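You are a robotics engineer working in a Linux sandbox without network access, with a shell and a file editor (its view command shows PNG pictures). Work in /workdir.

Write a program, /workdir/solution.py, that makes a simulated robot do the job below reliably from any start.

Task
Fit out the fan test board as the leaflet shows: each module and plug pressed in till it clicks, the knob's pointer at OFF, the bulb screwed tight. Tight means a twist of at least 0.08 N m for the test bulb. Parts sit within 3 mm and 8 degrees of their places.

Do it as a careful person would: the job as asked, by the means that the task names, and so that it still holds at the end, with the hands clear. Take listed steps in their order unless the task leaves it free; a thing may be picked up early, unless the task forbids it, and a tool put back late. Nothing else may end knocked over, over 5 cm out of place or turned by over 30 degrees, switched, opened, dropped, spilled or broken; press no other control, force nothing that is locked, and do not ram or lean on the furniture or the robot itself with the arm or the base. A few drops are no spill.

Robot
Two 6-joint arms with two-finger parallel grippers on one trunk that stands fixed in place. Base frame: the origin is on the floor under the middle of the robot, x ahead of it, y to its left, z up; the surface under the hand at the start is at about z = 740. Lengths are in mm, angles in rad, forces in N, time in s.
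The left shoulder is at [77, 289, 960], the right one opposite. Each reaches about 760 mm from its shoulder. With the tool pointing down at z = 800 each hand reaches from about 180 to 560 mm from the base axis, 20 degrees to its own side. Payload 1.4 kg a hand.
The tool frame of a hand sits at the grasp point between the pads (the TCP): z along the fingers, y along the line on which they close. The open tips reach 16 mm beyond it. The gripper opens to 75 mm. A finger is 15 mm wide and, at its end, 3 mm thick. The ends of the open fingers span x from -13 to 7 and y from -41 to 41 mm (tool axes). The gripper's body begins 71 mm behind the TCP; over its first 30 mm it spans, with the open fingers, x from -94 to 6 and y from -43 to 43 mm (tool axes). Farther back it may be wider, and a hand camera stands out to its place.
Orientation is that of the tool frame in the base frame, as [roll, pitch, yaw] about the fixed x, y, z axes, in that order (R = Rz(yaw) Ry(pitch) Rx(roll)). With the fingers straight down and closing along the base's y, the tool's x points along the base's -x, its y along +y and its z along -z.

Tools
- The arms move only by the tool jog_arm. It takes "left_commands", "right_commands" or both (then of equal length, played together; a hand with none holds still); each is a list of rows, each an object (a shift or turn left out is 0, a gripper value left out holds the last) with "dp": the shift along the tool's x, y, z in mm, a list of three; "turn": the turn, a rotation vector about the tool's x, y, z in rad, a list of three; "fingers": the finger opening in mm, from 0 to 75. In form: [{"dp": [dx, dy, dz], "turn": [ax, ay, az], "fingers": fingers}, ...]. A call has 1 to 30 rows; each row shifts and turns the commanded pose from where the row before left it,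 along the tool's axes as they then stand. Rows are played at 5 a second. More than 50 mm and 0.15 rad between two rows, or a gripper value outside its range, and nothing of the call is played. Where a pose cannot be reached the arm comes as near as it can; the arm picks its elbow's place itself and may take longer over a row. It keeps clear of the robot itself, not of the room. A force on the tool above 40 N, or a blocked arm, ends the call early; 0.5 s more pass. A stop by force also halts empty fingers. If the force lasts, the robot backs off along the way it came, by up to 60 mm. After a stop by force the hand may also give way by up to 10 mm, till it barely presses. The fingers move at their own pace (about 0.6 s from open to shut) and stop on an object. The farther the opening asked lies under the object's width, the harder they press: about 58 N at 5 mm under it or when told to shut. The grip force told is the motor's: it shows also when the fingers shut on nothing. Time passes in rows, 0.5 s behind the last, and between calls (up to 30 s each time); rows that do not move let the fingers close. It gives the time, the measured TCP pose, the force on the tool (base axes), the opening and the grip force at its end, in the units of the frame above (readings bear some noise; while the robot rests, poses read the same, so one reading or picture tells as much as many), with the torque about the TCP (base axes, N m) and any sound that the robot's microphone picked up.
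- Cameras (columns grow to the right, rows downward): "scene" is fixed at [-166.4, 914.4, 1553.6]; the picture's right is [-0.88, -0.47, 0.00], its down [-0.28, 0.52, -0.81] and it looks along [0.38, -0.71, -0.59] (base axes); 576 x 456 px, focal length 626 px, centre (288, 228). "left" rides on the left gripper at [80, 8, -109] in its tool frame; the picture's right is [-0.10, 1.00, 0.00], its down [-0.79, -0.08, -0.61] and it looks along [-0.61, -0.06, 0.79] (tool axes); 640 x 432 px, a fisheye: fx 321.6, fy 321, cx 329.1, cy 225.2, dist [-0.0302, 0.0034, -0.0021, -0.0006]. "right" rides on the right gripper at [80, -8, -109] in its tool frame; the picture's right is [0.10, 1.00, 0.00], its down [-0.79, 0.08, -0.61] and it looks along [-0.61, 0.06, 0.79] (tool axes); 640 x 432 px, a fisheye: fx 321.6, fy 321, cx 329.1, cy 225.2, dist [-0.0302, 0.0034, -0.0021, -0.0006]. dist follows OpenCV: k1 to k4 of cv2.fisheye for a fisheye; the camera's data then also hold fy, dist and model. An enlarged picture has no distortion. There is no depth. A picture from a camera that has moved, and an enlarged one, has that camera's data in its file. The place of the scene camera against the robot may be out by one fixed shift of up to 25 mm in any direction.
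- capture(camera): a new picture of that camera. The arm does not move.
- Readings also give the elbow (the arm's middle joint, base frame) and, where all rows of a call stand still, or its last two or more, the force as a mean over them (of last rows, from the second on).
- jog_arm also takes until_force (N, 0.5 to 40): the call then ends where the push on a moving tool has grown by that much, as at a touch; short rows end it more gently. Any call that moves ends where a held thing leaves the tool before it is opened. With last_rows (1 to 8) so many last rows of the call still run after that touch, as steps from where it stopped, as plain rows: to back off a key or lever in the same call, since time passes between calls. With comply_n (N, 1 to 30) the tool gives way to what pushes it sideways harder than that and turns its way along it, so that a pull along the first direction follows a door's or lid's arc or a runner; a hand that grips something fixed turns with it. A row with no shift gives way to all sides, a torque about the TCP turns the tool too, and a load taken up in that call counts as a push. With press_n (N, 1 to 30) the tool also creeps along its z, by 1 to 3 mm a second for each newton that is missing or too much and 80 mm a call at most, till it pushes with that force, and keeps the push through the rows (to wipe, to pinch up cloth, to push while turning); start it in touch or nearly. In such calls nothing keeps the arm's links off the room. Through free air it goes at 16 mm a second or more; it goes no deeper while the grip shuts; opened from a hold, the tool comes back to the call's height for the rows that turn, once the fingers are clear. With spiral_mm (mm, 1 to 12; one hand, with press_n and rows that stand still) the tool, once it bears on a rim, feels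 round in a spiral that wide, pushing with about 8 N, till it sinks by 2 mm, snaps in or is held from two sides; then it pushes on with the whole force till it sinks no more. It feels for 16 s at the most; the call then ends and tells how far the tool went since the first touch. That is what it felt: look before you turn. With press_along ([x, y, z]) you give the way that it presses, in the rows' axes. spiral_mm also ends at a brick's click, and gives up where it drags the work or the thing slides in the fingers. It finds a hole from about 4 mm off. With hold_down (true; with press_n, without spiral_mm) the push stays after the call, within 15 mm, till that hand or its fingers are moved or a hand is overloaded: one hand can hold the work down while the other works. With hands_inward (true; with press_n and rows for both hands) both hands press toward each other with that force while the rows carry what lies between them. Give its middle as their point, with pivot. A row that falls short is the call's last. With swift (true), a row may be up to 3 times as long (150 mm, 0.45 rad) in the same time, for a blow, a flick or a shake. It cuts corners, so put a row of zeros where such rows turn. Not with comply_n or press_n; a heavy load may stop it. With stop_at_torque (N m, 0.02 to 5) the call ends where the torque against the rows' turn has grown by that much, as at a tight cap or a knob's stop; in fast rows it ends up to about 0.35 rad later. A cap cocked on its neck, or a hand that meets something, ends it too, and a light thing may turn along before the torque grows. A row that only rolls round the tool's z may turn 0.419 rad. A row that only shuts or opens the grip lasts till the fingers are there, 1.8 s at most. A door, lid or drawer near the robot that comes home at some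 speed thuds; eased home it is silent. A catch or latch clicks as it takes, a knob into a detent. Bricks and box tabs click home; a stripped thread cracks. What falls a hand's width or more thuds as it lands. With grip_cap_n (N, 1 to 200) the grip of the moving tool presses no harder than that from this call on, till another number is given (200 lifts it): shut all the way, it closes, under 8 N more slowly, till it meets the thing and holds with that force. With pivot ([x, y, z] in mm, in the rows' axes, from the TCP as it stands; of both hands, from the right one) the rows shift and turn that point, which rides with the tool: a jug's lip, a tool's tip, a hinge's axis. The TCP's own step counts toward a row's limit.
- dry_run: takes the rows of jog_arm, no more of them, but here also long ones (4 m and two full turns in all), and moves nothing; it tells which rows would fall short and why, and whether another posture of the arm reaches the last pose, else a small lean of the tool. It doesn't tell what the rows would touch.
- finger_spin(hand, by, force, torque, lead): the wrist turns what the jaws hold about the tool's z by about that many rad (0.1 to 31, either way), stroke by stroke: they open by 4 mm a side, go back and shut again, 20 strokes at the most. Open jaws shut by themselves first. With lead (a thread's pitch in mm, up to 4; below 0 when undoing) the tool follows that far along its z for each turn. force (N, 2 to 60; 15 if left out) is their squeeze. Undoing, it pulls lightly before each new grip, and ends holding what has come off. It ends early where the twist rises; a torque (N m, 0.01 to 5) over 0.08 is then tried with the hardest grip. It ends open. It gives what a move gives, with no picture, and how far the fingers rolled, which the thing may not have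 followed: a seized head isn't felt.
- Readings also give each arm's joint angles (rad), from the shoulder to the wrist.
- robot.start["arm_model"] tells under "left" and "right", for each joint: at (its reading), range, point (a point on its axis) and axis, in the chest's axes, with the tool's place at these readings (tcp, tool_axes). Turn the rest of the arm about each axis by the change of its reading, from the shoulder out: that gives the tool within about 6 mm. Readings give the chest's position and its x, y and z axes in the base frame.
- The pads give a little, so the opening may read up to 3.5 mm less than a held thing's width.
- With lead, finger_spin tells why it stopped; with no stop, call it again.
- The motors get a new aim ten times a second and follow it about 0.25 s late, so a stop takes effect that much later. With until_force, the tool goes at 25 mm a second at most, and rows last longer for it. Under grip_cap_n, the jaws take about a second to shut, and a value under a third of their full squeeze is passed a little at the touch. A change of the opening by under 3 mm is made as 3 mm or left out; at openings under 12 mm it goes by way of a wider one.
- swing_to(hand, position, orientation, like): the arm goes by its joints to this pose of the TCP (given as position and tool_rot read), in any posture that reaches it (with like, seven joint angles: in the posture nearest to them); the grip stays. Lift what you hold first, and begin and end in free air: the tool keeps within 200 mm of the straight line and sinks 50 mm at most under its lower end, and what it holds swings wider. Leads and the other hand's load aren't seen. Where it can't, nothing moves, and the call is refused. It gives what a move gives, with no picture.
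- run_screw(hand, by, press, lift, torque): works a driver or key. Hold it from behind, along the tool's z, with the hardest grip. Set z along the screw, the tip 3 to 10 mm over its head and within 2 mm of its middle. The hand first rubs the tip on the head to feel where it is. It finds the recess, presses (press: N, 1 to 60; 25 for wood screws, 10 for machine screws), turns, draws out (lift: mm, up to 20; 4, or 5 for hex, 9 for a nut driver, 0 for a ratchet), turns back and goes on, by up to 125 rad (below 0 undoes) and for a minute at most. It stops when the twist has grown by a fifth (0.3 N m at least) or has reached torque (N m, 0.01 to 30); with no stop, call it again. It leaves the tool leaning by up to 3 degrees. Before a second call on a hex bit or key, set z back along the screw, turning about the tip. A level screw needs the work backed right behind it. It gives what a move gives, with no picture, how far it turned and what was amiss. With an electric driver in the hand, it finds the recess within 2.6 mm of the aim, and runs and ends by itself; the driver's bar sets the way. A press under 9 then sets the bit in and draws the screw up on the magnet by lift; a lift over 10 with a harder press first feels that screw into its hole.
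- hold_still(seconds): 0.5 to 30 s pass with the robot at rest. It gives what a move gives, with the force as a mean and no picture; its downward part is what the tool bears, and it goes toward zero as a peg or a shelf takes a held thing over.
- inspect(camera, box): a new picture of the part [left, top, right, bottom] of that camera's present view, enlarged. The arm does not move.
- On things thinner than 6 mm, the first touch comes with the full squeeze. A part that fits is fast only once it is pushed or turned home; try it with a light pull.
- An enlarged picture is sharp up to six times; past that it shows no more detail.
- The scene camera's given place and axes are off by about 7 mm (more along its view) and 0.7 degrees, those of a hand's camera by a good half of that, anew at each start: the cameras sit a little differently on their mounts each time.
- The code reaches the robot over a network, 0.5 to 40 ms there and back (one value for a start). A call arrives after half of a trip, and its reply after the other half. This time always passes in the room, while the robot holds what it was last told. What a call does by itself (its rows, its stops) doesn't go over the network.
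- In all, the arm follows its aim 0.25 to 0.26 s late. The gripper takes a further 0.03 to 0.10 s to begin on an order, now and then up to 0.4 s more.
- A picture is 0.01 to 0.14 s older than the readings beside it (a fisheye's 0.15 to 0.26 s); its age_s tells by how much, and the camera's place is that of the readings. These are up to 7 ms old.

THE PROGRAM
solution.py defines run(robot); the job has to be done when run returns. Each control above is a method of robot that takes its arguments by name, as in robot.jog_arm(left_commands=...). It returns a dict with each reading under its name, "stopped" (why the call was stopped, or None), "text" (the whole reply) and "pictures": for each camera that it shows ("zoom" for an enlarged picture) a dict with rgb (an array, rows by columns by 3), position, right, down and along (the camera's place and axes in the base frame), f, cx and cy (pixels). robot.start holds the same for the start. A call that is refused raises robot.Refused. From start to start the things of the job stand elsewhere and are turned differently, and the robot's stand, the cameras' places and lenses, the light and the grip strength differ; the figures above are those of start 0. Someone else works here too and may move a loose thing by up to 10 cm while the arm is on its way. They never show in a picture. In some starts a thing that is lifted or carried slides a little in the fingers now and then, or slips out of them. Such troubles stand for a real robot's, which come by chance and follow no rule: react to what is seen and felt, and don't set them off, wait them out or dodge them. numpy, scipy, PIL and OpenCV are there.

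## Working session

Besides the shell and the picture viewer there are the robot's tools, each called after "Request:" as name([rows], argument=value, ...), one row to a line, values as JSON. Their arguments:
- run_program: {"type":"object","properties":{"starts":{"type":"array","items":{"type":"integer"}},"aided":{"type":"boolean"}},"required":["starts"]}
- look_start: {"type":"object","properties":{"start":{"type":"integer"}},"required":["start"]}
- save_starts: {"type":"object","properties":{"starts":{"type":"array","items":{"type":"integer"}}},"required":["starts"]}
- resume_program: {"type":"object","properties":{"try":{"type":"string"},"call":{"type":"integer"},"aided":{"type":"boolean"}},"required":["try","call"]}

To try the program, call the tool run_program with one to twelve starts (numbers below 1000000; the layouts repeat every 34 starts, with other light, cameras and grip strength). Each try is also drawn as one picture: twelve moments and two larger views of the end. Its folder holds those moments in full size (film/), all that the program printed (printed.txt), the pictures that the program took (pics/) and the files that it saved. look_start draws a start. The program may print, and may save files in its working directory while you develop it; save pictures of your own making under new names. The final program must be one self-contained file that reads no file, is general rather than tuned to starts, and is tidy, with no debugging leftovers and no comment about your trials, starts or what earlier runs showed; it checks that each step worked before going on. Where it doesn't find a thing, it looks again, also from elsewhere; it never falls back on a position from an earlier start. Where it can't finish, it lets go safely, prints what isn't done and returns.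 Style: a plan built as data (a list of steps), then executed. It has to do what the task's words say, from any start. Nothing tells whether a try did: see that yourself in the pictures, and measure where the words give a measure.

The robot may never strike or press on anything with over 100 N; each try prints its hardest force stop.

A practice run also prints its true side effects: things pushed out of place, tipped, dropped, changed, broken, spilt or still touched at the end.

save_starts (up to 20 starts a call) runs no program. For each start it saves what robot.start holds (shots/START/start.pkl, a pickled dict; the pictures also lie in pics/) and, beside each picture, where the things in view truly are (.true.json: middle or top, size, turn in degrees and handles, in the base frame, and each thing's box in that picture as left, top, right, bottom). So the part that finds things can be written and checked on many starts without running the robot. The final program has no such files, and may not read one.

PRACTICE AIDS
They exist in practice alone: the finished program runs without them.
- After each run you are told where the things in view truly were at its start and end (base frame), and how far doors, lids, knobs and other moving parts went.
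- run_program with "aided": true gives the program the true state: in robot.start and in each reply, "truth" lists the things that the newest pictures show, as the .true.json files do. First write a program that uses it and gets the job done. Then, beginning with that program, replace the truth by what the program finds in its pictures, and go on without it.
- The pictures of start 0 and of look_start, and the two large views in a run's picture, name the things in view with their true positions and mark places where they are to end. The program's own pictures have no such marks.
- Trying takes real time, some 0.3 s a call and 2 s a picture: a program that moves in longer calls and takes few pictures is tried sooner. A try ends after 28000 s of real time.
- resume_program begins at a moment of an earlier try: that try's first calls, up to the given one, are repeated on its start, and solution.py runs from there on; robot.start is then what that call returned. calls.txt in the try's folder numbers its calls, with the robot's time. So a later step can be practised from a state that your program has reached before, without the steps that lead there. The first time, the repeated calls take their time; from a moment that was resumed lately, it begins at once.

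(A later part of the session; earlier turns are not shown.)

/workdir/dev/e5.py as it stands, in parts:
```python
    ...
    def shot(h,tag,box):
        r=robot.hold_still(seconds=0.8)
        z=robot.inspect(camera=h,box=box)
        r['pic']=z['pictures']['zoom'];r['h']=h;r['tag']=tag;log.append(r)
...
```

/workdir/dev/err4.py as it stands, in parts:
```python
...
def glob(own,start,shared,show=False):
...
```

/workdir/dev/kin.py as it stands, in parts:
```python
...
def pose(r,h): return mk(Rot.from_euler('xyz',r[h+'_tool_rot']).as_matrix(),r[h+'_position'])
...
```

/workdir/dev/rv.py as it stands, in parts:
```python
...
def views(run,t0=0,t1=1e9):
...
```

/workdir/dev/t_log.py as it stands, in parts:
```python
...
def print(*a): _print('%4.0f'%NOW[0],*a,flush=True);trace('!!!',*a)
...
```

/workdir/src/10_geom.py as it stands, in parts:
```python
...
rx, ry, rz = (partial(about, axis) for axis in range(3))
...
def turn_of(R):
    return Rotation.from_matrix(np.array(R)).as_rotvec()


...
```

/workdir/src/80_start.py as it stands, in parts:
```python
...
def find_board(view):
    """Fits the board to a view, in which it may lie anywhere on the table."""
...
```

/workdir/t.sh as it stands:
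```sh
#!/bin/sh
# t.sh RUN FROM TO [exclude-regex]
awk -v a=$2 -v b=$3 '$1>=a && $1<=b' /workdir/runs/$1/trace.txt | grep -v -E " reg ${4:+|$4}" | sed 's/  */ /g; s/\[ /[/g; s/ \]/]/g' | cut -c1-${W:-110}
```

Request:
run_program(starts=[34,36,38,43,44,45,46,49,50,52,53,54])

```text
start 34: the program ran to its end; ended at 1423 s after 809 calls; force stops 1, the hardest at 40 N; side effects: none; picture: runs/040_start34/film.png
truly, at the start (base frame, mm): bulb holder middle [396.0, 208.0, 763.0], turned 97.0 degrees; capacitor socket middle [493.0, 233.0, 753.0], turned -9.0 degrees; two-pin socket middle [273.0, -26.0, 753.0], turned 34.0 degrees; three-pin socket middle [431.0, 306.0, 753.0], turned -176.0 degrees; main switch middle [284.0, -263.0, 755.0], turned 77.0 degrees; fuse base middle [336.0, 344.0, 753.0], turned 127.0 degrees; pilot lamp middle [325.0, -97.0, 756.0], turned 121.0 degrees; rocker switch middle [257.0, 113.0, 755.0], turned -120.0 degrees; rocker switch middle [338.0, -16.0, 755.0], turned -3.0 degrees; rocker switch middle [488.0, -434.0, 755.0], turned -154.0 degrees; fan regulator middle [331.0, 275.0, 759.0], turned 83.0 degrees; test bulb middle [576.0, -79.0, 776.0], turned 157.0 degrees; fuse carrier middle [373.0, 53.0, 749.0], turned 16.0 degrees; regulator knob middle [384.0, -45.0, 749.0], turned 88.0 degrees; test capacitor middle [566.0, 36.0, 752.0], turned -28.0 degrees; test capacitor middle [416.0, -320.0, 766.0], turned 1.0 degrees
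truly, at the end (base frame, mm): bulb holder middle [511.0, 132.0, 787.0], turned 90.0 degrees; capacitor socket middle [511.0, 52.0, 778.0], turned -90.0 degrees; two-pin socket middle [511.0, -24.0, 778.0], turned -90.0 degrees; three-pin socket middle [511.0, -88.0, 778.0], turned -90.0 degrees; main switch middle [441.0, 144.0, 779.0], turned 90.0 degrees; fuse base middle [441.0, 108.0, 778.0], turned 90.0 degrees; pilot lamp middle [441.0, 72.0, 780.0], turned 90.0 degrees; rocker switch middle [441.0, 32.0, 779.0], turned 90.0 degrees; rocker switch middle [441.0, 1.0, 779.0], turned 90.0 degrees; rocker switch middle [441.0, -30.0, 779.0], turned -90.0 degrees; fan regulator middle [441.0, -88.0, 783.0], turned -90.0 degrees; test bulb middle [511.0, 132.0, 828.0], turned 159.0 degrees; fuse carrier middle [441.0, 108.0, 795.0], turned 90.0 degrees; regulator knob middle [441.0, -88.0, 801.0], turned -89.0 degrees; test capacitor middle [511.0, 33.0, 807.0], turned -90.0 degrees; test capacitor middle [511.0, 71.0, 807.0], turned 90.0 degrees
 324 three-pin socket: the three-pin socket isn't where it was
1419 All parts are fitted.
1423 cpu 86 rss 392 clicks 17

start 36: the program ran to its end; ended at 1457 s after 848 calls; force stops 0; side effects: none; picture: runs/040_start36/film.png
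truly, at the start (base frame, mm): bulb holder middle [466.0, 267.0, 763.0], turned -1.0 degrees; capacitor socket middle [264.0, 295.0, 753.0], turned -105.0 degrees; two-pin socket middle [271.0, -91.0, 753.0], turned -121.0 degrees; three-pin socket middle [306.0, 129.0, 753.0], turned 26.0 degrees; main switch middle [234.0, 143.0, 755.0], turned -45.0 degrees; fuse base middle [336.0, -23.0, 753.0], turned 0.0 degrees; pilot lamp middle [275.0, -21.0, 756.0], turned 125.0 degrees; rocker switch middle [306.0, -218.0, 755.0], turned 160.0 degrees; rocker switch middle [525.0, -41.0, 755.0], turned 11.0 degrees; rocker switch middle [270.0, 46.0, 755.0], turned 52.0 degrees; fan regulator middle [340.0, 222.0, 759.0], turned -62.0 degrees; test bulb middle [466.0, -287.0, 782.0], turned -99.0 degrees; fuse carrier middle [589.0, -273.0, 749.0], turned -35.0 degrees; regulator knob middle [365.0, -418.0, 749.0], turned 21.0 degrees; test capacitor middle [271.0, -161.0, 752.0], turned 29.0 degrees; test capacitor middle [422.0, -359.0, 752.0], turned 113.0 degrees
truly, at the end (base frame, mm): bulb holder middle [461.0, 132.0, 787.0], turned -90.0 degrees; capacitor socket middle [461.0, 52.0, 778.0], turned 90.0 degrees; two-pin socket middle [461.0, -24.0, 778.0], turned -90.0 degrees; three-pin socket middle [461.0, -88.0, 778.0], turned -90.0 degrees; main switch middle [391.0, 144.0, 779.0], turned -90.0 degrees; fuse base middle [391.0, 108.0, 778.0], turned -90.0 degrees; pilot lamp middle [391.0, 72.0, 780.0], turned 90.0 degrees; rocker switch middle [391.0, 1.0, 779.0], turned -90.0 degrees; rocker switch middle [391.0, -30.0, 779.0], turned 90.0 degrees; rocker switch middle [391.0, 32.0, 779.0], turned 90.0 degrees; fan regulator middle [391.0, -88.0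, 783.0], turned -90.0 degrees; test bulb middle [461.0, 132.0, 828.0], turned -61.0 degrees; fuse carrier middle [391.0, 108.0, 795.0], turned 90.0 degrees; regulator knob middle [391.0, -88.0, 801.0], turned -89.0 degrees; test capacitor middle [461.0, 71.0, 807.0], turned -90.0 degrees; test capacitor middle [461.0, 33.0, 807.0], turned -90.0 degrees
1452 All parts are fitted.
1457 cpu 128 rss 384 clicks 17

start 38: the program ran to its end; ended at 1447 s after 856 calls; force stops 0; side effects: none; picture: runs/040_start38/film.png
truly, at the start (base frame, mm): bulb holder middle [341.0, 132.0, 763.0], turned 56.0 degrees; capacitor socket middle [437.0, 287.0, 753.0], turned 120.0 degrees; two-pin socket middle [264.0, -324.0, 753.0], turned -174.0 degrees; three-pin socket middle [545.0, 297.0, 753.0], turned 169.0 degrees; main switch middle [338.0, 39.0, 755.0], turned -83.0 degrees; fuse base middle [310.0, 334.0, 753.0], turned 111.0 degrees; pilot lamp middle [722.0, -215.0, 756.0], turned -89.0 degrees; rocker switch middle [320.0, 210.0, 755.0], turned -123.0 degrees; rocker switch middle [575.0, 121.0, 755.0], turned 72.0 degrees; rocker switch middle [274.0, 37.0, 755.0], turned 172.0 degrees; fan regulator middle [431.0, 384.0, 759.0], turned 111.0 degrees; test bulb middle [350.0, -208.0, 776.0], turned 131.0 degrees; fuse carrier middle [445.0, -363.0, 749.0], turned -180.0 degrees; regulator knob middle [313.0, -135.0, 749.0], turned -53.0 degrees; test capacitor middle [482.0, -279.0, 759.0], turned -1.0 degrees; test capacitor middle [487.0, -118.0, 752.0], turned -57.0 degrees
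truly, at the end (base frame, mm): bulb holder middle [511.0, 182.0, 787.0], turned 90.0 degrees; capacitor socket middle [511.0, 102.0, 778.0], turned 90.0 degrees; two-pin socket middle [511.0, 26.0, 778.0], turned -90.0 degrees; three-pin socket middle [511.0, -38.0, 778.0], turned -90.0 degrees; main switch middle [441.0, 194.0, 779.0], turned -90.0 degrees; fuse base middle [441.0, 158.0, 778.0], turned 90.0 degrees; pilot lamp middle [441.0, 122.0, 780.0], turned -90.0 degrees; rocker switch middle [441.0, 51.0, 779.0], turned 90.0 degrees; rocker switch middle [441.0, 20.0, 780.0], turned 90.0 degrees; rocker switch middle [441.0, 82.0, 779.0], turned 90.0 degrees; fan regulator middle [441.0, -38.0, 783.0], turned -90.0 degrees; test bulb middle [511.0, 182.0, 828.0], turned 137.0 degrees; fuse carrier middle [441.0, 158.0, 795.0], turned -90.0 degrees; regulator knob middle [441.0, -38.0, 801.0], turned -90.0 degrees; test capacitor middle [511.0, 121.0, 807.0], turned 90.0 degrees; test capacitor middle [511.0, 83.0, 807.0], turned -90.0 degrees
 472 fuse base: the fingers missed the fuse base
 485 fuse base: the fuse base isn't where it was
1442 All parts are fitted.
1447 cpu 62 rss 396 clicks 17

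start 43: the program ran to its end; ended at 1570 s after 895 calls; force stops 1, the hardest at 40 N; side effects: none; picture: runs/040_start43/film.png
truly, at the start (base frame, mm): bulb holder middle [568.0, 291.0, 763.0], turned -77.0 degrees; capacitor socket middle [578.0, 198.0, 753.0], turned -74.0 degrees; two-pin socket middle [319.0, 51.0, 753.0], turned -114.0 degrees; three-pin socket middle [478.0, 389.0, 753.0], turned 9.0 degrees; main switch middle [327.0, 227.0, 755.0], turned -73.0 degrees; fuse base middle [273.0, 368.0, 753.0], turned 35.0 degrees; pilot lamp middle [271.0, -318.0, 756.0], turned -163.0 degrees; rocker switch middle [275.0, 153.0, 755.0], turned -63.0 degrees; rocker switch middle [569.0, 15.0, 755.0], turned 18.0 degrees; rocker switch middle [352.0, -95.0, 755.0], turned 98.0 degrees; fan regulator middle [370.0, 289.0, 759.0], turned -175.0 degrees; test bulb middle [620.0, -205.0, 776.0], turned -43.0 degrees; fuse carrier middle [372.0, -322.0, 749.0], turned -115.0 degrees; regulator knob middle [536.0, -368.0, 749.0], turned -20.0 degrees; test capacitor middle [489.0, -266.0, 752.0], turned 156.0 degrees; test capacitor middle [389.0, -266.0, 752.0], turned -162.0 degrees
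truly, at the end (base frame, mm): bulb holder middle [511.0, 182.0, 787.0], turned -90.0 degrees; capacitor socket middle [511.0, 102.0, 778.0], turned -90.0 degrees; two-pin socket middle [511.0, 26.0, 778.0], turned -90.0 degrees; three-pin socket middle [511.0, -38.0, 778.0], turned -90.0 degrees; main switch middle [441.0, 194.0, 779.0], turned -90.0 degrees; fuse base middle [441.0, 158.0, 778.0], turned 90.0 degrees; pilot lamp middle [441.0, 122.0, 780.0], turned 90.0 degrees; rocker switch middle [441.0, 82.0, 779.0], turned -90.0 degrees; rocker switch middle [441.0, 20.0, 779.0], turned -90.0 degrees; rocker switch middle [441.0, 51.0, 779.0], turned 90.0 degrees; fan regulator middle [441.0, -38.0, 783.0], turned -90.0 degrees; test bulb middle [511.0, 182.0, 828.0], turned -46.0 degrees; fuse carrier middle [441.0, 158.0, 795.0], turned 90.0 degrees; regulator knob middle [441.0, -38.0, 801.0], turned -90.0 degrees; test capacitor middle [511.0, 83.0, 807.0], turned -90.0 degrees; test capacitor middle [511.0, 121.0, 807.0], turned 90.0 degrees
 200 bulb holder: the bulb holder isn't where it was
1565 All parts are fitted.
1570 cpu 115 rss 391 clicks 17

start 44: the program ran to its end; ended at 1651 s after 1031 calls; force stops 1, the hardest at 40 N; side effects: none; picture: runs/040_start44/film.png
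truly, at the start (base frame, mm): bulb holder middle [605.0, 245.0, 763.0], turned -123.0 degrees; capacitor socket middle [453.0, 310.0, 753.0], turned 166.0 degrees; two-pin socket middle [424.0, 72.0, 753.0], turned 114.0 degrees; three-pin socket middle [547.0, 342.0, 753.0], turned -142.0 degrees; main switch middle [414.0, 145.0, 755.0], turned -7.0 degrees; fuse base middle [323.0, -65.0, 753.0], turned 6.0 degrees; pilot lamp middle [388.0, -97.0, 756.0], turned -69.0 degrees; rocker switch middle [324.0, 148.0, 755.0], turned -52.0 degrees; rocker switch middle [397.0, -159.0, 755.0], turned 141.0 degrees; rocker switch middle [364.0, 82.0, 755.0], turned -9.0 degrees; fan regulator middle [362.0, 286.0, 759.0], turned 91.0 degrees; test bulb middle [592.0, -272.0, 782.0], turned -91.0 degrees; fuse carrier middle [522.0, -365.0, 749.0], turned -1.0 degrees; regulator knob middle [311.0, -146.0, 749.0], turned -51.0 degrees; test capacitor middle [405.0, -53.0, 752.0], turned 55.0 degrees; test capacitor middle [460.0, -372.0, 752.0], turned -77.0 degrees
truly, at the end (base frame, mm): bulb holder middle [561.0, 182.0, 787.0], turned -90.0 degrees; capacitor socket middle [561.0, 102.0, 778.0], turned -90.0 degrees; two-pin socket middle [561.0, 26.0, 778.0], turned 90.0 degrees; three-pin socket middle [561.0, -38.0, 778.0], turned -90.0 degrees; main switch middle [491.0, 194.0, 779.0], turned -90.0 degrees; fuse base middle [491.0, 158.0, 778.0], turned 90.0 degrees; pilot lamp middle [491.0, 122.0, 780.0], turned -90.0 degrees; rocker switch middle [491.0, 82.0, 779.0], turned -90.0 degrees; rocker switch middle [491.0, 20.0, 779.0], turned -90.0 degrees; rocker switch middle [491.0, 51.0, 779.0], turned -90.0 degrees; fan regulator middle [491.0, -38.0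, 783.0], turned -90.0 degrees; test bulb middle [561.0, 182.0, 828.0], turned -71.0 degrees; fuse carrier middle [491.0, 158.0, 795.0], turned -90.0 degrees; regulator knob middle [491.0, -38.0, 801.0], turned -91.0 degrees; test capacitor middle [561.0, 121.0, 807.0], turned -90.0 degrees; test capacitor middle [561.0, 83.0, 807.0], turned 90.0 degrees
 420 fuse base: the fingers can't get round the fuse base
 722 fan regulator: the fan regulator is caught on the rim
1124 bulb: the fingers can't get round the bulb
1646 All parts are fitted.
1651 cpu 71 rss 409 clicks 17

start 45: the program ran to its end; ended at 5154 s after 2461 calls; force stops 0; side effects: none; picture: runs/040_start45/film.png
truly, at the start (base frame, mm): bulb holder middle [489.0, 231.0, 763.0], turned -121.0 degrees; capacitor socket middle [390.0, 305.0, 753.0], turned -85.0 degrees; two-pin socket middle [266.0, 61.0, 753.0], turned 117.0 degrees; three-pin socket middle [290.0, 254.0, 753.0], turned -89.0 degrees; main switch middle [290.0, -173.0, 755.0], turned -15.0 degrees; fuse base middle [280.0, 118.0, 753.0], turned -88.0 degrees; pilot lamp middle [317.0, -326.0, 756.0], turned -145.0 degrees; rocker switch middle [261.0, -22.0, 755.0], turned -53.0 degrees; rocker switch middle [329.0, 43.0, 755.0], turned 29.0 degrees; rocker switch middle [269.0, -97.0, 755.0], turned 11.0 degrees; fan regulator middle [223.0, 263.0, 759.0], turned 75.0 degrees; test bulb middle [467.0, -293.0, 782.0], turned -100.0 degrees; fuse carrier middle [554.0, -297.0, 749.0], turned 91.0 degrees; regulator knob middle [395.0, -146.0, 749.0], turned -125.0 degrees; test capacitor middle [452.0, -363.0, 752.0], turned -76.0 degrees; test capacitor middle [238.0, -342.0, 752.0], turned 6.0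 degrees
truly, at the end (base frame, mm): bulb holder middle [461.0, 132.0, 787.0], turned -90.0 degrees; capacitor socket middle [461.0, 52.0, 778.0], turned -90.0 degrees; two-pin socket middle [461.0, -24.0, 778.0], turned 90.0 degrees; three-pin socket middle [461.0, -88.0, 778.0], turned -90.0 degrees; main switch middle [391.0, 144.0, 780.0], turned 90.0 degrees; fuse base middle [391.0, 108.0, 778.0], turned -90.0 degrees; pilot lamp middle [391.0, 72.0, 780.0], turned -90.0 degrees; rocker switch middle [391.0, 32.0, 779.0], turned -90.0 degrees; rocker switch middle [329.0, 43.0, 755.0], turned 29.0 degrees; rocker switch middle [391.0, 1.0, 779.0], turned 90.0 degrees; fan regulator middle [456.0, 271.0, 759.0], turned 31.0 degrees; test bulb middle [461.0, 132.0, 828.0], turned -98.0 degrees; fuse carrier middle [391.0, 108.0, 795.0], turned 90.0 degrees; regulator knob middle [384.0, -93.0, 771.0], turned -89.0 degrees; test capacitor middle [461.0, 33.0, 807.0], turned 90.0 degrees; test capacitor middle [461.0, 71.0, 807.0], turned 90.0 degrees
 492 rocker switch: the rocker switch isn't where it was
 611 rocker switch: the rocker switch isn't seen in the fingers
 649 rocker switch: the rocker switch isn't seen in the fingers
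 812 rocker switch: the rocker switch isn't seen in the fingers
 918 rocker switch: the rocker switch isn't seen in the fingers
1017 rocker switch: the rocker switch isn't seen in the fingers
1063 rocker switch: the rocker switch isn't seen in the fingers
1130 rocker switch: the rocker switch isn't seen in the fingers
1161 rocker switch: the rocker switch isn't seen in the fingers
1252 rocker switch: the rocker switch isn't seen in the fingers
1292 rocker switch: the rocker switch isn't seen in the fingers
1382 rocker switch: the rocker switch isn't seen in the fingers
1435 rocker switch: the rocker switch isn't seen in the fingers
1474 rocker switch: the fingers can't get round the rocker switch
1541 rocker switch: the rocker switch isn't seen in the fingers
1545 FAILED rocker switch Trouble("the rocker switch couldn't be fitted")
1581 fan regulator: the fan regulator isn't where it was
1648 fan regulator: the fan regulator isn't where it was
1897 fan regulator: the fan regulator isn't where it was
2088 fan regulator: the fan regulator isn't found
2196 fan regulator: the fan regulator isn't found
2305 fan regulator: the fan regulator isn't found
2413 fan regulator: the fan regulator isn't found
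2523 fan regulator: the fan regulator isn't found
2631 fan regulator: the fan regulator isn't found
2742 fan regulator: the fan regulator isn't found
2850 fan regulator: the fan regulator isn't found
2960 fan regulator: the fan regulator isn't found
2960 FAILED fan regulator Trouble("the fan regulator couldn't be fitted")
3368 knob: the knob isn't where it was
3727 knob: the knob isn't seen in its seat
3908 knob: the knob isn't found
4017 knob: the knob isn't found
4125 knob: the knob isn't found
4234 knob: the knob isn't found
4344 knob: the knob isn't found
4454 knob: the knob isn't found
4563 knob: the knob isn't found
4652 knob: the knob isn't found
4739 knob: the knob isn't found
4824 knob: the knob isn't found
4824 FAILED knob Trouble("the knob couldn't be fitted")
5149 All parts are fitted.
5154 cpu 2216 rss 451 clicks 14

start 46: the program ran to its end; ended at 1694 s after 1000 calls; force stops 0; side effects: none; picture: runs/040_start46/film.png
truly, at the start (base frame, mm): bulb holder middle [602.0, 218.0, 763.0], turned -66.0 degrees; capacitor socket middle [477.0, 164.0, 753.0], turned 43.0 degrees; two-pin socket middle [344.0, -160.0, 753.0], turned 176.0 degrees; three-pin socket middle [491.0, 253.0, 753.0], turned -60.0 degrees; main switch middle [367.0, -26.0, 755.0], turned -97.0 degrees; fuse base middle [292.0, 162.0, 753.0], turned -95.0 degrees; pilot lamp middle [359.0, -84.0, 756.0], turned -39.0 degrees; rocker switch middle [412.0, -149.0, 755.0], turned -98.0 degrees; rocker switch middle [369.0, 222.0, 755.0], turned -94.0 degrees; rocker switch middle [638.0, -158.0, 755.0], turned 156.0 degrees; fan regulator middle [360.0, 93.0, 759.0], turned 65.0 degrees; test bulb middle [608.0, -431.0, 776.0], turned -143.0 degrees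; fuse carrier middle [533.0, -417.0, 749.0], turned 34.0 degrees; regulator knob middle [413.0, -364.0, 749.0], turned 107.0 degrees; test capacitor middle [308.0, -178.0, 752.0], turned 20.0 degrees; test capacitor middle [403.0, -211.0, 752.0], turned -1.0 degrees
truly, at the end (base frame, mm): bulb holder middle [561.0, 82.0, 787.0], turned -90.0 degrees; capacitor socket middle [561.0, 2.0, 778.0], turned 90.0 degrees; two-pin socket middle [561.0, -74.0, 778.0], turned 90.0 degrees; three-pin socket middle [561.0, -138.0, 778.0], turned -90.0 degrees; main switch middle [491.0, 94.0, 779.0], turned -90.0 degrees; fuse base middle [491.0, 58.0, 778.0], turned -90.0 degrees; pilot lamp middle [491.0, 22.0, 780.0], turned -90.0 degrees; rocker switch middle [491.0, -49.0, 779.0], turned -90.0 degrees; rocker switch middle [491.0, -18.0, 779.0], turned -90.0 degrees; rocker switch middle [491.0, -80.0, 779.0], turned -90.0 degrees; fan regulator middle [491.0, -138.0, 783.0], turned -90.0 degrees; test bulb middle [561.0, 82.0, 828.0], turned -95.0 degrees; fuse carrier middle [491.0, 58.0, 795.0], turned -90.0 degrees; regulator knob middle [491.0, -138.0, 801.0], turned -88.0 degrees; test capacitor middle [561.0, 21.0, 807.0], turned 90.0 degrees; test capacitor middle [561.0, -17.0, 807.0], turned 90.0 degrees
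 934 bulb: the fingers can't get round the bulb
1065 fuse carrier: no clear way
1443 neon tester: the neon tester isn't where it was
1689 All parts are fitted.
1694 cpu 76 rss 409 clicks 17

start 49: the program ran to its end; ended at 1754 s after 987 calls; force stops 0; side effects: none; picture: runs/040_start49/film.png
truly, at the start (base frame, mm): bulb holder middle [475.0, 221.0, 763.0], turned 5.0 degrees; capacitor socket middle [544.0, 328.0, 753.0], turned -149.0 degrees; two-pin socket middle [740.0, -321.0, 753.0], turned 55.0 degrees; three-pin socket middle [599.0, 243.0, 753.0], turned 106.0 degrees; main switch middle [421.0, -196.0, 755.0], turned -26.0 degrees; fuse base middle [375.0, 206.0, 753.0], turned -77.0 degrees; pilot lamp middle [680.0, 16.0, 756.0], turned 80.0 degrees; rocker switch middle [407.0, -99.0, 755.0], turned 137.0 degrees; rocker switch middle [678.0, 166.0, 755.0], turned -29.0 degrees; rocker switch middle [462.0, -288.0, 755.0], turned 102.0 degrees; fan regulator middle [370.0, 108.0, 759.0], turned -70.0 degrees; test bulb middle [730.0, -247.0, 776.0], turned 134.0 degrees; fuse carrier middle [450.0, -18.0, 749.0], turned 172.0 degrees; regulator knob middle [657.0, -412.0, 749.0], turned -41.0 degrees; test capacitor middle [692.0, -127.0, 752.0], turned 120.0 degrees; test capacitor middle [361.0, -81.0, 752.0], turned 148.0 degrees
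truly, at the end (base frame, mm): bulb holder middle [611.0, 132.0, 787.0], turned -90.0 degrees; capacitor socket middle [611.0, 52.0, 778.0], turned 90.0 degrees; two-pin socket middle [611.0, -24.0, 778.0], turned 90.0 degrees; three-pin socket middle [611.0, -88.0, 778.0], turned -90.0 degrees; main switch middle [541.0, 144.0, 779.0], turned 90.0 degrees; fuse base middle [541.0, 108.0, 778.0], turned 90.0 degrees; pilot lamp middle [541.0, 72.0, 780.0], turned 91.0 degrees; rocker switch middle [541.0, 32.0, 779.0], turned 90.0 degrees; rocker switch middle [541.0, -30.0, 779.0], turned -90.0 degrees; rocker switch middle [541.0, 1.0, 779.0], turned -90.0 degrees; fan regulator middle [541.0, -88.0, 783.0], turned -90.0 degrees; test bulb middle [611.0, 132.0, 828.0], turned -173.0 degrees; fuse carrier middle [541.0, 108.0, 795.0], turned 90.0 degrees; regulator knob middle [541.0, -88.0, 801.0], turned -92.0 degrees; test capacitor middle [611.0, 33.0, 807.0], turned 90.0 degrees; test capacitor middle [611.0, 71.0, 807.0], turned 90.0 degrees
 292 capacitor socket: the fingers can't get round the capacitor socket
 514 main switch: the main switch isn't where it was
1330 knob: the fingers can't get round the knob
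1749 All parts are fitted.
1754 cpu 102 rss 435 clicks 17

start 50: the program ran to its end; ended at 1349 s after 804 calls; force stops 0; side effects: none; picture: runs/040_start50/film.png
truly, at the start (base frame, mm): bulb holder middle [350.0, 236.0, 763.0], turned 84.0 degrees; capacitor socket middle [528.0, 303.0, 753.0], turned -155.0 degrees; two-pin socket middle [387.0, -339.0, 753.0], turned -40.0 degrees; three-pin socket middle [290.0, 348.0, 753.0], turned 136.0 degrees; main switch middle [366.0, 127.0, 755.0], turned 72.0 degrees; fuse base middle [431.0, 355.0, 753.0], turned 13.0 degrees; pilot lamp middle [311.0, -137.0, 756.0], turned 116.0 degrees; rocker switch middle [282.0, 146.0, 755.0], turned 115.0 degrees; rocker switch middle [271.0, 34.0, 755.0], turned 15.0 degrees; rocker switch middle [310.0, -43.0, 755.0], turned -57.0 degrees; fan regulator middle [273.0, 273.0, 759.0], turned -3.0 degrees; test bulb middle [577.0, -114.0, 776.0], turned 28.0 degrees; fuse carrier middle [466.0, -321.0, 749.0], turned -95.0 degrees; regulator knob middle [346.0, 75.0, 749.0], turned 14.0 degrees; test capacitor middle [374.0, -127.0, 752.0], turned -14.0 degrees; test capacitor middle [333.0, 52.0, 752.0], turned 39.0 degrees
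truly, at the end (base frame, mm): bulb holder middle [511.0, 182.0, 787.0], turned 90.0 degrees; capacitor socket middle [511.0, 102.0, 778.0], turned 90.0 degrees; two-pin socket middle [511.0, 26.0, 778.0], turned 90.0 degrees; three-pin socket middle [511.0, -38.0, 778.0], turned -90.0 degrees; main switch middle [441.0, 194.0, 779.0], turned 90.0 degrees; fuse base middle [441.0, 158.0, 778.0], turned -90.0 degrees; pilot lamp middle [441.0, 122.0, 780.0], turned 90.0 degrees; rocker switch middle [441.0, 51.0, 779.0], turned 90.0 degrees; rocker switch middle [441.0, 82.0, 779.0], turned 90.0 degrees; rocker switch middle [441.0, 20.0, 779.0], turned -90.0 degrees; fan regulator middle [441.0, -38.0, 783.0], turned -90.0 degrees; test bulb middle [511.0, 182.0, 828.0], turned 27.0 degrees; fuse carrier middle [441.0, 158.0, 795.0], turned -90.0 degrees; regulator knob middle [441.0, -38.0, 801.0], turned -91.0 degrees; test capacitor middle [511.0, 83.0, 807.0], turned 90.0 degrees; test capacitor middle [511.0, 121.0, 807.0], turned -90.0 degrees
 492 pilot lamp: the fingers can't get round the pilot lamp
1345 All parts are fitted.
1349 cpu 67 rss 389 clicks 17

start 52: the program ran to its end; ended at 103 s after 54 calls; force stops 0; side effects: none; picture: runs/040_start52/film.png
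truly, at the start (base frame, mm): bulb holder middle [449.0, 303.0, 763.0], turned -23.0 degrees; capacitor socket middle [647.0, 294.0, 753.0], turned -118.0 degrees; two-pin socket middle [335.0, 35.0, 753.0], turned -65.0 degrees; three-pin socket middle [351.0, 191.0, 753.0], turned -168.0 degrees; main switch middle [345.0, 95.0, 755.0], turned 114.0 degrees; fuse base middle [546.0, 304.0, 753.0], turned 144.0 degrees; pilot lamp middle [584.0, -7.0, 756.0], turned 165.0 degrees; rocker switch middle [486.0, 229.0, 755.0], turned 138.0 degrees; rocker switch middle [272.0, 72.0, 755.0], turned 164.0 degrees; rocker switch middle [415.0, 196.0, 755.0], turned 18.0 degrees; fan regulator middle [296.0, 308.0, 759.0], turned 117.0 degrees; test bulb middle [518.0, -406.0, 759.0], turned 171.0 degrees; fuse carrier middle [324.0, -173.0, 749.0], turned -155.0 degrees; regulator knob middle [343.0, -323.0, 749.0], turned 77.0 degrees; test capacitor middle [261.0, -249.0, 752.0], turned 18.0 degrees; test capacitor middle [339.0, -24.0, 752.0], turned 169.0 degrees
truly, at the end (base frame, mm): bulb holder middle [449.0, 303.0, 763.0], turned -23.0 degrees; capacitor socket middle [647.0, 294.0, 753.0], turned -118.0 degrees; two-pin socket middle [335.0, 35.0, 753.0], turned -65.0 degrees; three-pin socket middle [351.0, 191.0, 753.0], turned -168.0 degrees; main switch middle [345.0, 95.0, 755.0], turned 114.0 degrees; fuse base middle [546.0, 304.0, 753.0], turned 144.0 degrees; pilot lamp middle [584.0, -7.0, 756.0], turned 165.0 degrees; rocker switch middle [486.0, 229.0, 755.0], turned 138.0 degrees; rocker switch middle [272.0, 72.0, 755.0], turned 164.0 degrees; rocker switch middle [415.0, 196.0, 755.0], turned 18.0 degrees; fan regulator middle [296.0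, 308.0, 759.0], turned 117.0 degrees; test bulb middle [518.0, -406.0, 759.0], turned 171.0 degrees; fuse carrier middle [324.0, -173.0, 749.0], turned -155.0 degrees; regulator knob middle [343.0, -323.0, 749.0], turned 77.0 degrees; test capacitor middle [261.0, -249.0, 752.0], turned 18.0 degrees; test capacitor middle [339.0, -24.0, 752.0], turned 169.0 degrees
  97 Stopped: the right camera can't make out the board. Not done: bulb holder, capacitor socket, two-pin socket, three-pin socket, main switch, fuse base, pilot lamp, rocker switch, rocker switch, rocker switch, fan regulator, bulb, fuse carrier, knob, capacitor, capacitor, neon tester, three-pin plug.
 103 cpu 6 rss 180 clicks 0

start 53: the program ran to its end; ended at 1592 s after 929 calls; force stops 1, the hardest at 40 N; side effects: none; picture: runs/040_start53/film.png
truly, at the start (base frame, mm): bulb holder middle [328.0, 207.0, 763.0], turned 46.0 degrees; capacitor socket middle [538.0, 339.0, 753.0], turned 55.0 degrees; two-pin socket middle [307.0, -126.0, 753.0], turned 160.0 degrees; three-pin socket middle [345.0, 367.0, 753.0], turned 102.0 degrees; main switch middle [249.0, -92.0, 755.0], turned 21.0 degrees; fuse base middle [257.0, 109.0, 753.0], turned -91.0 degrees; pilot lamp middle [308.0, -303.0, 756.0], turned 167.0 degrees; rocker switch middle [325.0, 96.0, 755.0], turned 88.0 degrees; rocker switch middle [263.0, -20.0, 755.0], turned 112.0 degrees; rocker switch middle [339.0, 18.0, 755.0], turned 164.0 degrees; fan regulator middle [434.0, 276.0, 759.0], turned -71.0 degrees; test bulb middle [383.0, -72.0, 776.0], turned -104.0 degrees; fuse carrier middle [599.0, -193.0, 749.0], turned -174.0 degrees; regulator knob middle [362.0, -224.0, 749.0], turned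 112.0 degrees; test capacitor middle [484.0, -396.0, 752.0], turned 8.0 degrees; test capacitor middle [468.0, -118.0, 752.0], turned -90.0 degrees
truly, at the end (base frame, mm): bulb holder middle [511.0, 182.0, 787.0], turned 90.0 degrees; capacitor socket middle [511.0, 102.0, 778.0], turned -90.0 degrees; two-pin socket middle [511.0, 26.0, 778.0], turned -90.0 degrees; three-pin socket middle [511.0, -38.0, 778.0], turned -90.0 degrees; main switch middle [441.0, 194.0, 779.0], turned 90.0 degrees; fuse base middle [441.0, 158.0, 778.0], turned -90.0 degrees; pilot lamp middle [441.0, 122.0, 780.0], turned -90.0 degrees; rocker switch middle [441.0, 51.0, 779.0], turned 90.0 degrees; rocker switch middle [441.0, 82.0, 779.0], turned 90.0 degrees; rocker switch middle [441.0, 20.0, 779.0], turned 90.0 degrees; fan regulator middle [441.0, -38.0, 783.0], turned -90.0 degrees; test bulb middle [511.0, 182.0, 828.0], turned -106.0 degrees; fuse carrier middle [441.0, 158.0, 795.0], turned 90.0 degrees; regulator knob middle [441.0, -38.0, 801.0], turned -90.0 degrees; test capacitor middle [511.0, 121.0, 807.0], turned 90.0 degrees; test capacitor middle [511.0, 83.0, 807.0], turned -90.0 degrees
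1028 fuse carrier: the fingers can't get round the fuse carrier
1587 All parts are fitted.
1592 cpu 91 rss 422 clicks 17

start 54: the program ran to its end; ended at 1702 s after 1014 calls; force stops 2, the hardest at 40 N; side effects: none; picture: runs/040_start54/film.png
truly, at the start (base frame, mm): bulb holder middle [607.0, 255.0, 763.0], turned -6.0 degrees; capacitor socket middle [398.0, 314.0, 753.0], turned -147.0 degrees; two-pin socket middle [382.0, -408.0, 753.0], turned -102.0 degrees; three-pin socket middle [342.0, 220.0, 753.0], turned 164.0 degrees; main switch middle [309.0, 114.0, 755.0], turned 76.0 degrees; fuse base middle [514.0, 255.0, 753.0], turned -5.0 degrees; pilot lamp middle [367.0, -232.0, 756.0], turned -123.0 degrees; rocker switch middle [399.0, 144.0, 755.0], turned 148.0 degrees; rocker switch middle [366.0, 1.0, 755.0], turned 73.0 degrees; rocker switch middle [393.0, 75.0, 755.0], turned 46.0 degrees; fan regulator middle [445.0, 238.0, 759.0], turned -179.0 degrees; test bulb middle [658.0, -322.0, 776.0], turned -81.0 degrees; fuse carrier middle [481.0, -424.0, 749.0], turned -130.0 degrees; regulator knob middle [397.0, -115.0, 749.0], turned -113.0 degrees; test capacitor middle [319.0, -199.0, 752.0], turned -121.0 degrees; test capacitor middle [626.0, -93.0, 752.0], turned -95.0 degrees
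truly, at the end (base frame, mm): bulb holder middle [561.0, 132.0, 787.0], turned -90.0 degrees; capacitor socket middle [561.0, 52.0, 778.0], turned -90.0 degrees; two-pin socket middle [561.0, -24.0, 778.0], turned -90.0 degrees; three-pin socket middle [561.0, -88.0, 778.0], turned -90.0 degrees; main switch middle [491.0, 144.0, 780.0], turned 90.0 degrees; fuse base middle [491.0, 108.0, 778.0], turned -90.0 degrees; pilot lamp middle [491.0, 72.0, 780.0], turned -90.0 degrees; rocker switch middle [491.0, -30.0, 779.0], turned 90.0 degrees; rocker switch middle [491.0, 32.0, 779.0], turned 90.0 degrees; rocker switch middle [491.0, 1.0, 780.0], turned -90.0 degrees; fan regulator middle [491.0, -88.0, 783.0], turned -90.0 degrees; test bulb middle [561.0, 132.0, 828.0], turned -4.0 degrees; fuse carrier middle [491.0, 108.0, 795.0], turned -90.0 degrees; regulator knob middle [491.0, -88.0, 801.0], turned -90.0 degrees; test capacitor middle [561.0, 71.0, 807.0], turned 90.0 degrees; test capacitor middle [561.0, 33.0, 807.0], turned -90.0 degrees
 242 capacitor socket: the left arm was stopped: stopped in row 6 (left hand): the held thing left the tool; the commanded pose is now the measured one
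 392 capacitor socket: out of reach
1697 All parts are fitted.
1702 cpu 93 rss 338 clicks 17
```

```bash
cd /workdir; cat runs/040_start52/trace.txt; python3 - <<'E'
import cv2,glob,numpy as np
fs=sorted(glob.glob('runs/040_start52/pics/*_zoom.png'),key=lambda f:int(f.split('/')[-1].split('_')[0]));print(len(fs))
ims=[]
for f in fs:
    im=cv2.imread(f);s=300/max(im.shape[:2]);im=cv2.resize(im,None,fx=s,fy=s);c=np.zeros((300,300,3),np.uint8);c[:im.shape[0],:im.shape[1]]=im;ims.append(c)
ims+=[ims[0]*0]*(-len(ims)%5)
cv2.imwrite('tmp/m.png',np.vstack([np.hstack(ims[i:i+5]) for i in range(0,len(ims),5)]))
E
./t.sh 040_start45 100 170 | cut -c1-200;  ./t.sh 040_start45 480 660 | cut -c1-200
```

```text
   8 board 0.86 [475.  46. 776.]
  44 fingers 0.75 [-2.9  5.5  1.3]
  97 !!! Stopped: the right camera can't make out the board. Not done: bulb holder, capacitor socket, two-pin socket, three-pin socket, main switch, fuse base, pilot lamp, rocker switch, rocker switch, rocker switch, fan regulator, bulb, fuse carrier, knob, capacitor, capacitor, neon tester, three-pin plug.
 103 !!! cpu 6 rss 180 clicks 0
19
 101 vantage 0.68 right [0. -0. 1.] 320.0
 104 vantage -0.79 right [0. -0. 1.] 320.0
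 109 vantage -0.25 right [-0.7 -0.2 0.7] 320.0
 115 vantage 0.58 right [-0.1 -0.2 1.] 320.0
 117 vantage 0.88 right [-0. -0. 1.] 320.0
 120 vantage 1.05 right [0. -0. 1.] 320.0
 123 vantage 0.96 right [0. 0. 1.] 320.0
 127 vantage 0.99 right [0. 0. 1.] 320.0
 130 vantage 0.72 right [-0.1 0.2 1.] 320.0
 140 vantage 0.95 left [0. 0. 1.] 320.0
 143 vantage -0.88 left [0. 0. 1.] 320.0
 150 vantage -0.29 left [-0.6 0.4 0.7] 320.0
 155 vantage 0.37 left [-0.2 -0.2 1.] 320.0
 160 vantage -0.10 left [0. 0.1 1.] 320.0
 162 vantage 1.05 left [-0. -0. 1.] 320.0
 165 vantage 1.04 left [-0. -0. 1.] 320.0
 167 vantage 1.05 left [-0. -0. 1.] 320.0
 170 vantage 0.94 left [-0. -0. 1.] 320.0
 170 seen rocker switch 0.62 0.62 [325. 39. 756.] 1.0 True True
 170 seen fan regulator 0.82 0.82 [223. 261. 760.] 1.0 False True
 170 seen fuse base 0.59 0.59 [277. 114. 754.] 1.0 True True
 170 seen fan regulator 0.82 0.82 [223. 261. 760.] 1.0 False True
 170 seen knob 0.60 0.59 [389. -151. 749.] 1.0 True True
 170 seen knob 0.58 0.61 [390. -151. 750.] 1.0 True True
 170 seen knob 0.59 0.61 [389. -151. 749.] 1.0 True True
 170 seen knob 0.60 0.62 [389. -151. 749.] 1.0 True True
 170 seen knob 0.60 0.59 [389. -151. 749.] 1.0 True True
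 170 found 17 [] missing ['fan regulator']
 170 seen fan regulator 0.83 0.82 [222. 261. 760.] 1.0 False True
 170 seen fan regulator 0.83 0.85 [222. 261. 760.] 1.0 False True
 170 seen fan regulator 0.54 0.58 [346. -90. 777.] -0.22 True True
 170 seen fan regulator 0.64 0.46 [222. 261. 760.] 1.0 False True
 170 seen fan regulator 0.49 0.48 [347. -107. 772.] -0.23 False True
 170 seen fan regulator 0.51 0.49 [346. -94. 777.] -0.23 True True
 170 seen fan regulator 0.54 0.58 [346. -90. 777.] -0.22 True True
 170 found 1 [('fan regulator', [346.0, -90.0, 777.0])] missing []
 170 ===== bulb holder
 170 late knob 2.5
 170 late fan regulator 2.5
 170 bulb holder left cost 0.2 7@-30 w36 
 480 F 20 [-1.2 1.1 -0.9 -0. 0.2 0.2] 0 
 484 ===== rocker switch
 484 rocker switch left cost 0.3 0@74 w44 
 492 again 0.31: 0.52 0.55
 492 again 0.31: 0.50 0.52
 492 locate 0.31 shown 1.00 [0.6 -0.6 0.5 -0.1 0.2 0.2]
 492 !!! rocker switch: the rocker switch isn't where it was
 499 vantage 1.06 left [0. 0. 1.] 320.0
 499 found 0 [] missing ['rocker switch']
 499 found 0 [] missing ['rocker switch']
 509 vantage -0.34 right [0.2 -0.7 0.7] 370.0
 509 seen rocker switch 0.49 0.41 [219. 249. 755.] 1.0 True True
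 509 found 0 [] missing ['rocker switch']
 509 seen rocker switch 0.49 0.41 [219. 249. 755.] 1.0 True True
 509 found 0 [] missing ['rocker switch']
 520 vantage 1.25 left [0. 0. 1.] 252.0
 520 seen rocker switch 0.49 0.41 [219. 249. 755.] 1.0 True True
 520 found 0 [] missing ['rocker switch']
 520 seen rocker switch 0.49 0.41 [219. 249. 755.] 1.0 True True
 520 found 0 [] missing ['rocker switch']
 531 vantage 0.63 right [0.4 -0.7 0.5] 252.0
 531 seen rocker switch 0.49 0.41 [219. 249. 755.] 1.0 True True
 531 seen rocker switch 0.54 0.58 [219. 250. 754.] 1.0 True True
 531 seen rocker switch 0.54 0.58 [219. 250. 754.] 1.0 True True
 531 found 1 [('rocker switch', [219.0, 250.0, 754.0])] missing []
 531 rocker switch left cost 1.4 7@-106h w44 
 541 again 0.56: 0.52 0.56
 541 again 0.56: 0.48 0.50
 541 locate 0.56 shown 1.00 [1.1 -1. 1.2 0. -0.2 -0.3]
 548 at grip [-0.8 0.3 0.2 -0.3 0.1 0.4] 54.4 44.0
 552 held 0.48 shown 0.87 [-0.5 -0.1 -0.4 -0.2 0. 0.] 
 552 carry ['enter 0.4']
 562 held 0.49 shown 0.86 [0.1 0. -0.1 -0. 0.1 0.] 
 562 seen [-1.5 2. 15.8 0.3 0.2 0.2]
 566 settled 1.0 [-0.2 -0.2 -0.5 -0.2 0.1 0.2]
 566 held 0.56 shown 0.86 [0. -0. 0.1 0. -0. -0.] 
 566 seen [-0.9 -0.5 -0.9 -0.2 0.1 0.2]
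 568 settled 0.6 [-0.4 0. -0.8 -0.1 -0. 0.2]
 571 leaned [-1. -2.5 0.1 0.1 0. -0.]
 572 leaned [-0.2 -1.1 0.9 0.2 -0. 0.1]
 573 held 0.55 shown 0.86 [-0.1 0. -0.1 -0. -0.1 0.] 
 573 missed [0. -0.5 0.4 0.2 0.2 0.1]
 575 held 0.52 shown 0.86 [0. 0. 0. -0. 0. -0.] 
 575 seen [-0.7 0.1 2.6 0.3 0.3 0.1]
 581 settled 2.0 [-0.5 0.3 0.8 0.4 0.3 -0.1]
 581 held 0.52 shown 0.86 [0. -0. 0. 0. -0.1 -0.] 
 581 seen [-0.6 -0.3 0.5 0.2 0.3 -0.]
 586 settled 1.0 [0.3 -0.1 1.4 0.4 0.1 -0.1]
 589 leaned [3.9 -5. 0.2 -0.4 0. 0.]
 590 leaned [3.5 -5.2 0.3 -0.2 -0.1 -0.1]
 591 held 0.57 shown 0.86 [-0.1 -0. 0. 0. -0.2 -0.] 
 591 missed [2.6 -4.5 0.4 -0.4 0.2 -0.1]
 597 vantage 1.46 right [-0.5 -0.8 0.4] 340.0
 597 held 0.40 shown 0.88 [0.7 0.1 -1.4 -0.1 -0.1 -0.] 
 597 seen [1. -2.3 1.5 -0.2 0.2 -0.]
 604 settled 2.6 [0.5 0.6 -1.5 0.8 0.1 0.1]
 604 held 0.41 shown 0.86 [-0.5 -0. 1. -0.6 -0.2 -0.1] 
 604 seen [0.7 -0.7 -2.2 0.5 -0.6 0.]
 611 settled 1.2 [-0.6 0.8 -1.1 0.8 -0.2 -0.1]
 611 held 0.40 shown 0.87 [0.1 0. -0.2 0. 0. 0.] 
 611 !!! rocker switch: the rocker switch isn't seen in the fingers
 615 carry ['enter 3.4']
 617 held 0.47 shown 0.86 [-0.1 0.1 0.1 0. 0.1 -0.] 
 617 seen [1.3 -1.6 46.9 0.7 -0.4 -0.2]
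 623 settled 0.6 [0.4 -0.2 1. -0.3 0.1 0.2]
 623 held 0.54 shown 0.86 [0.1 0. -0.1 -0. 0.1 0.] 
 623 seen [0.2 0. 1.4 -0.2 0.1 0.2]
 628 settled 0.9 [0.7 -0.4 1.2 -0.2 -0. 0.2]
 631 leaned [2.3 -0.6 1.4 -0. 0.1 0.3]
 632 leaned [1.5 -1.2 1.9 0.1 -0. 0.2]
 633 held 0.54 shown 0.86 [-0. 0. 0. -0. -0.1 0.] 
 633 missed [1.1 -0.3 1. -0. 0.3 0.2]
 635 held 0.50 shown 0.86 [0.1 0. 0.1 -0. 0. -0.] 
 635 seen [-1.1 2.2 -0. 0.3 0.5 0.2]
 640 settled 1.3 [0.2 0.5 -0.9 -0.4 0.5 0.4]
 640 held 0.55 shown 0.86 [-0. -0. -0.1 0. -0.1 -0.] 
 640 seen [-0.3 0. -0.7 -0.4 0.5 0.4]
 640 settled 0.6 [-0.3 0. -0.7 -0.4 0.5 0.4]
 643 leaned [-0.1 -2.3 1.3 -0.3 0.6 0.2]
 645 leaned [0.2 -1.6 1.3 -0.2 0.5 0.2]
 646 held 0.56 shown 0.86 [0. 0. 0. -0. 0. 0.] 
 646 missed [0.3 -0.4 1. -0.1 0.7 0.3]
 649 vantage 1.64 right [-0.5 -0.8 0.4] 340.0
 649 held 0.39 shown 0.87 [0.5 0. -1.2 0.5 -0.2 0.1] 
 649 !!! rocker switch: the rocker switch isn't seen in the fingers
 654 carry ['enter 6.4', 'hand_over inf', 'put_down 3.5']
```

View /workdir/tmp/m.png

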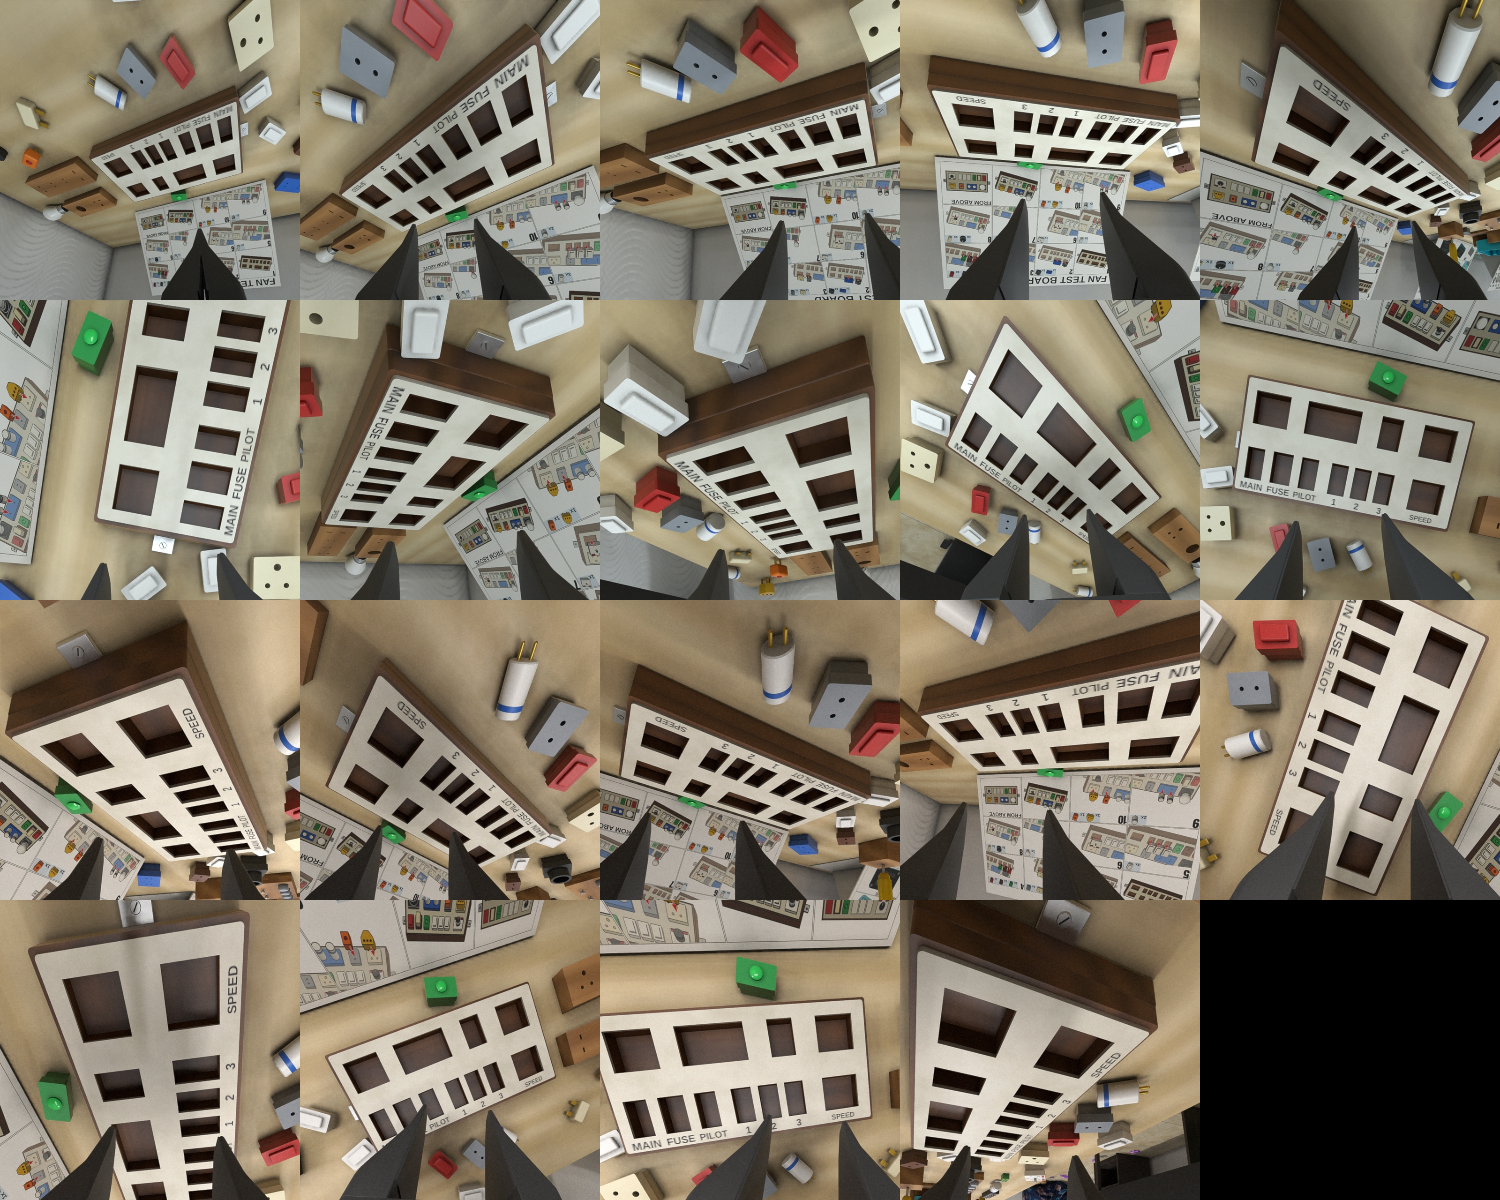

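```bash
cd /workdir; cat > dev/b1.py <<'E'
from dev.rv import *
L,V=views(sys.argv[1],0,130)
for v in V[:19]:
    t=time.time();f=find_board(v);print(v.shot['hand'],'%.2f'%f.score,f.pose[:3,3].round(),np.degrees(turn_of(f.pose[:3,:3]@rz(np.pi/2))).round(1),'%.1fs'%(time.time()-t))
E
python3 -m dev.b1 040_start52
```

```text
left 0.86 [475.  46. 776.] [ 1.8  1.4 -0.7] 0.2s
left 0.00 [376. 227. 780.] [0. 0. 4.] 0.1s
left 0.00 [ 366. -159.  780.] [  0.   0. -24.] 0.1s
left 0.00 [ 366. -159.  780.] [  0.   0. -24.] 0.1s
left 0.00 [409. 112. 780.] [0. 0. 4.] 0.1s
left 0.00 [ 366. -159.  780.] [  0.   0. -24.] 0.1s
left 0.00 [ 366. -159.  780.] [  0.   0. -24.] 0.1s
left 0.00 [ 366. -159.  780.] [  0.   0. -24.] 0.1s
left 0.00 [ 381. -155.  780.] [0. 0. 4.] 0.1s
left 0.00 [ 366. -159.  780.] [  0.   0. -24.] 0.1s
right 0.23 [446. 185. 767.] [ 0.2 -1.  -3.6] 0.2s
right 0.37 [490.  45. 792.] [ 0.3 -7.6 -5.3] 0.2s
right 0.35 [489. 165. 765.] [ 5.6  1.1 -2. ] 0.2s
right 0.91 [463.  58. 795.] [ 6.8 -1.9 -1.9] 0.2s
right 0.86 [483.  36. 802.] [ 2.6 -2.9 -2.2] 0.2s
right 0.43 [485.  42. 800.] [-0.4 -2.8 -2.5] 0.2s
right 0.88 [468.  53. 796.] [ 6.4 -2.2 -2.2] 0.2s
right 0.48 [472.  51. 801.] [ 2.  -3.7 -2.5] 0.2s
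right 0.68 [490.  30. 797.] [ 1.8 -3.1 -2. ] 0.2s
```

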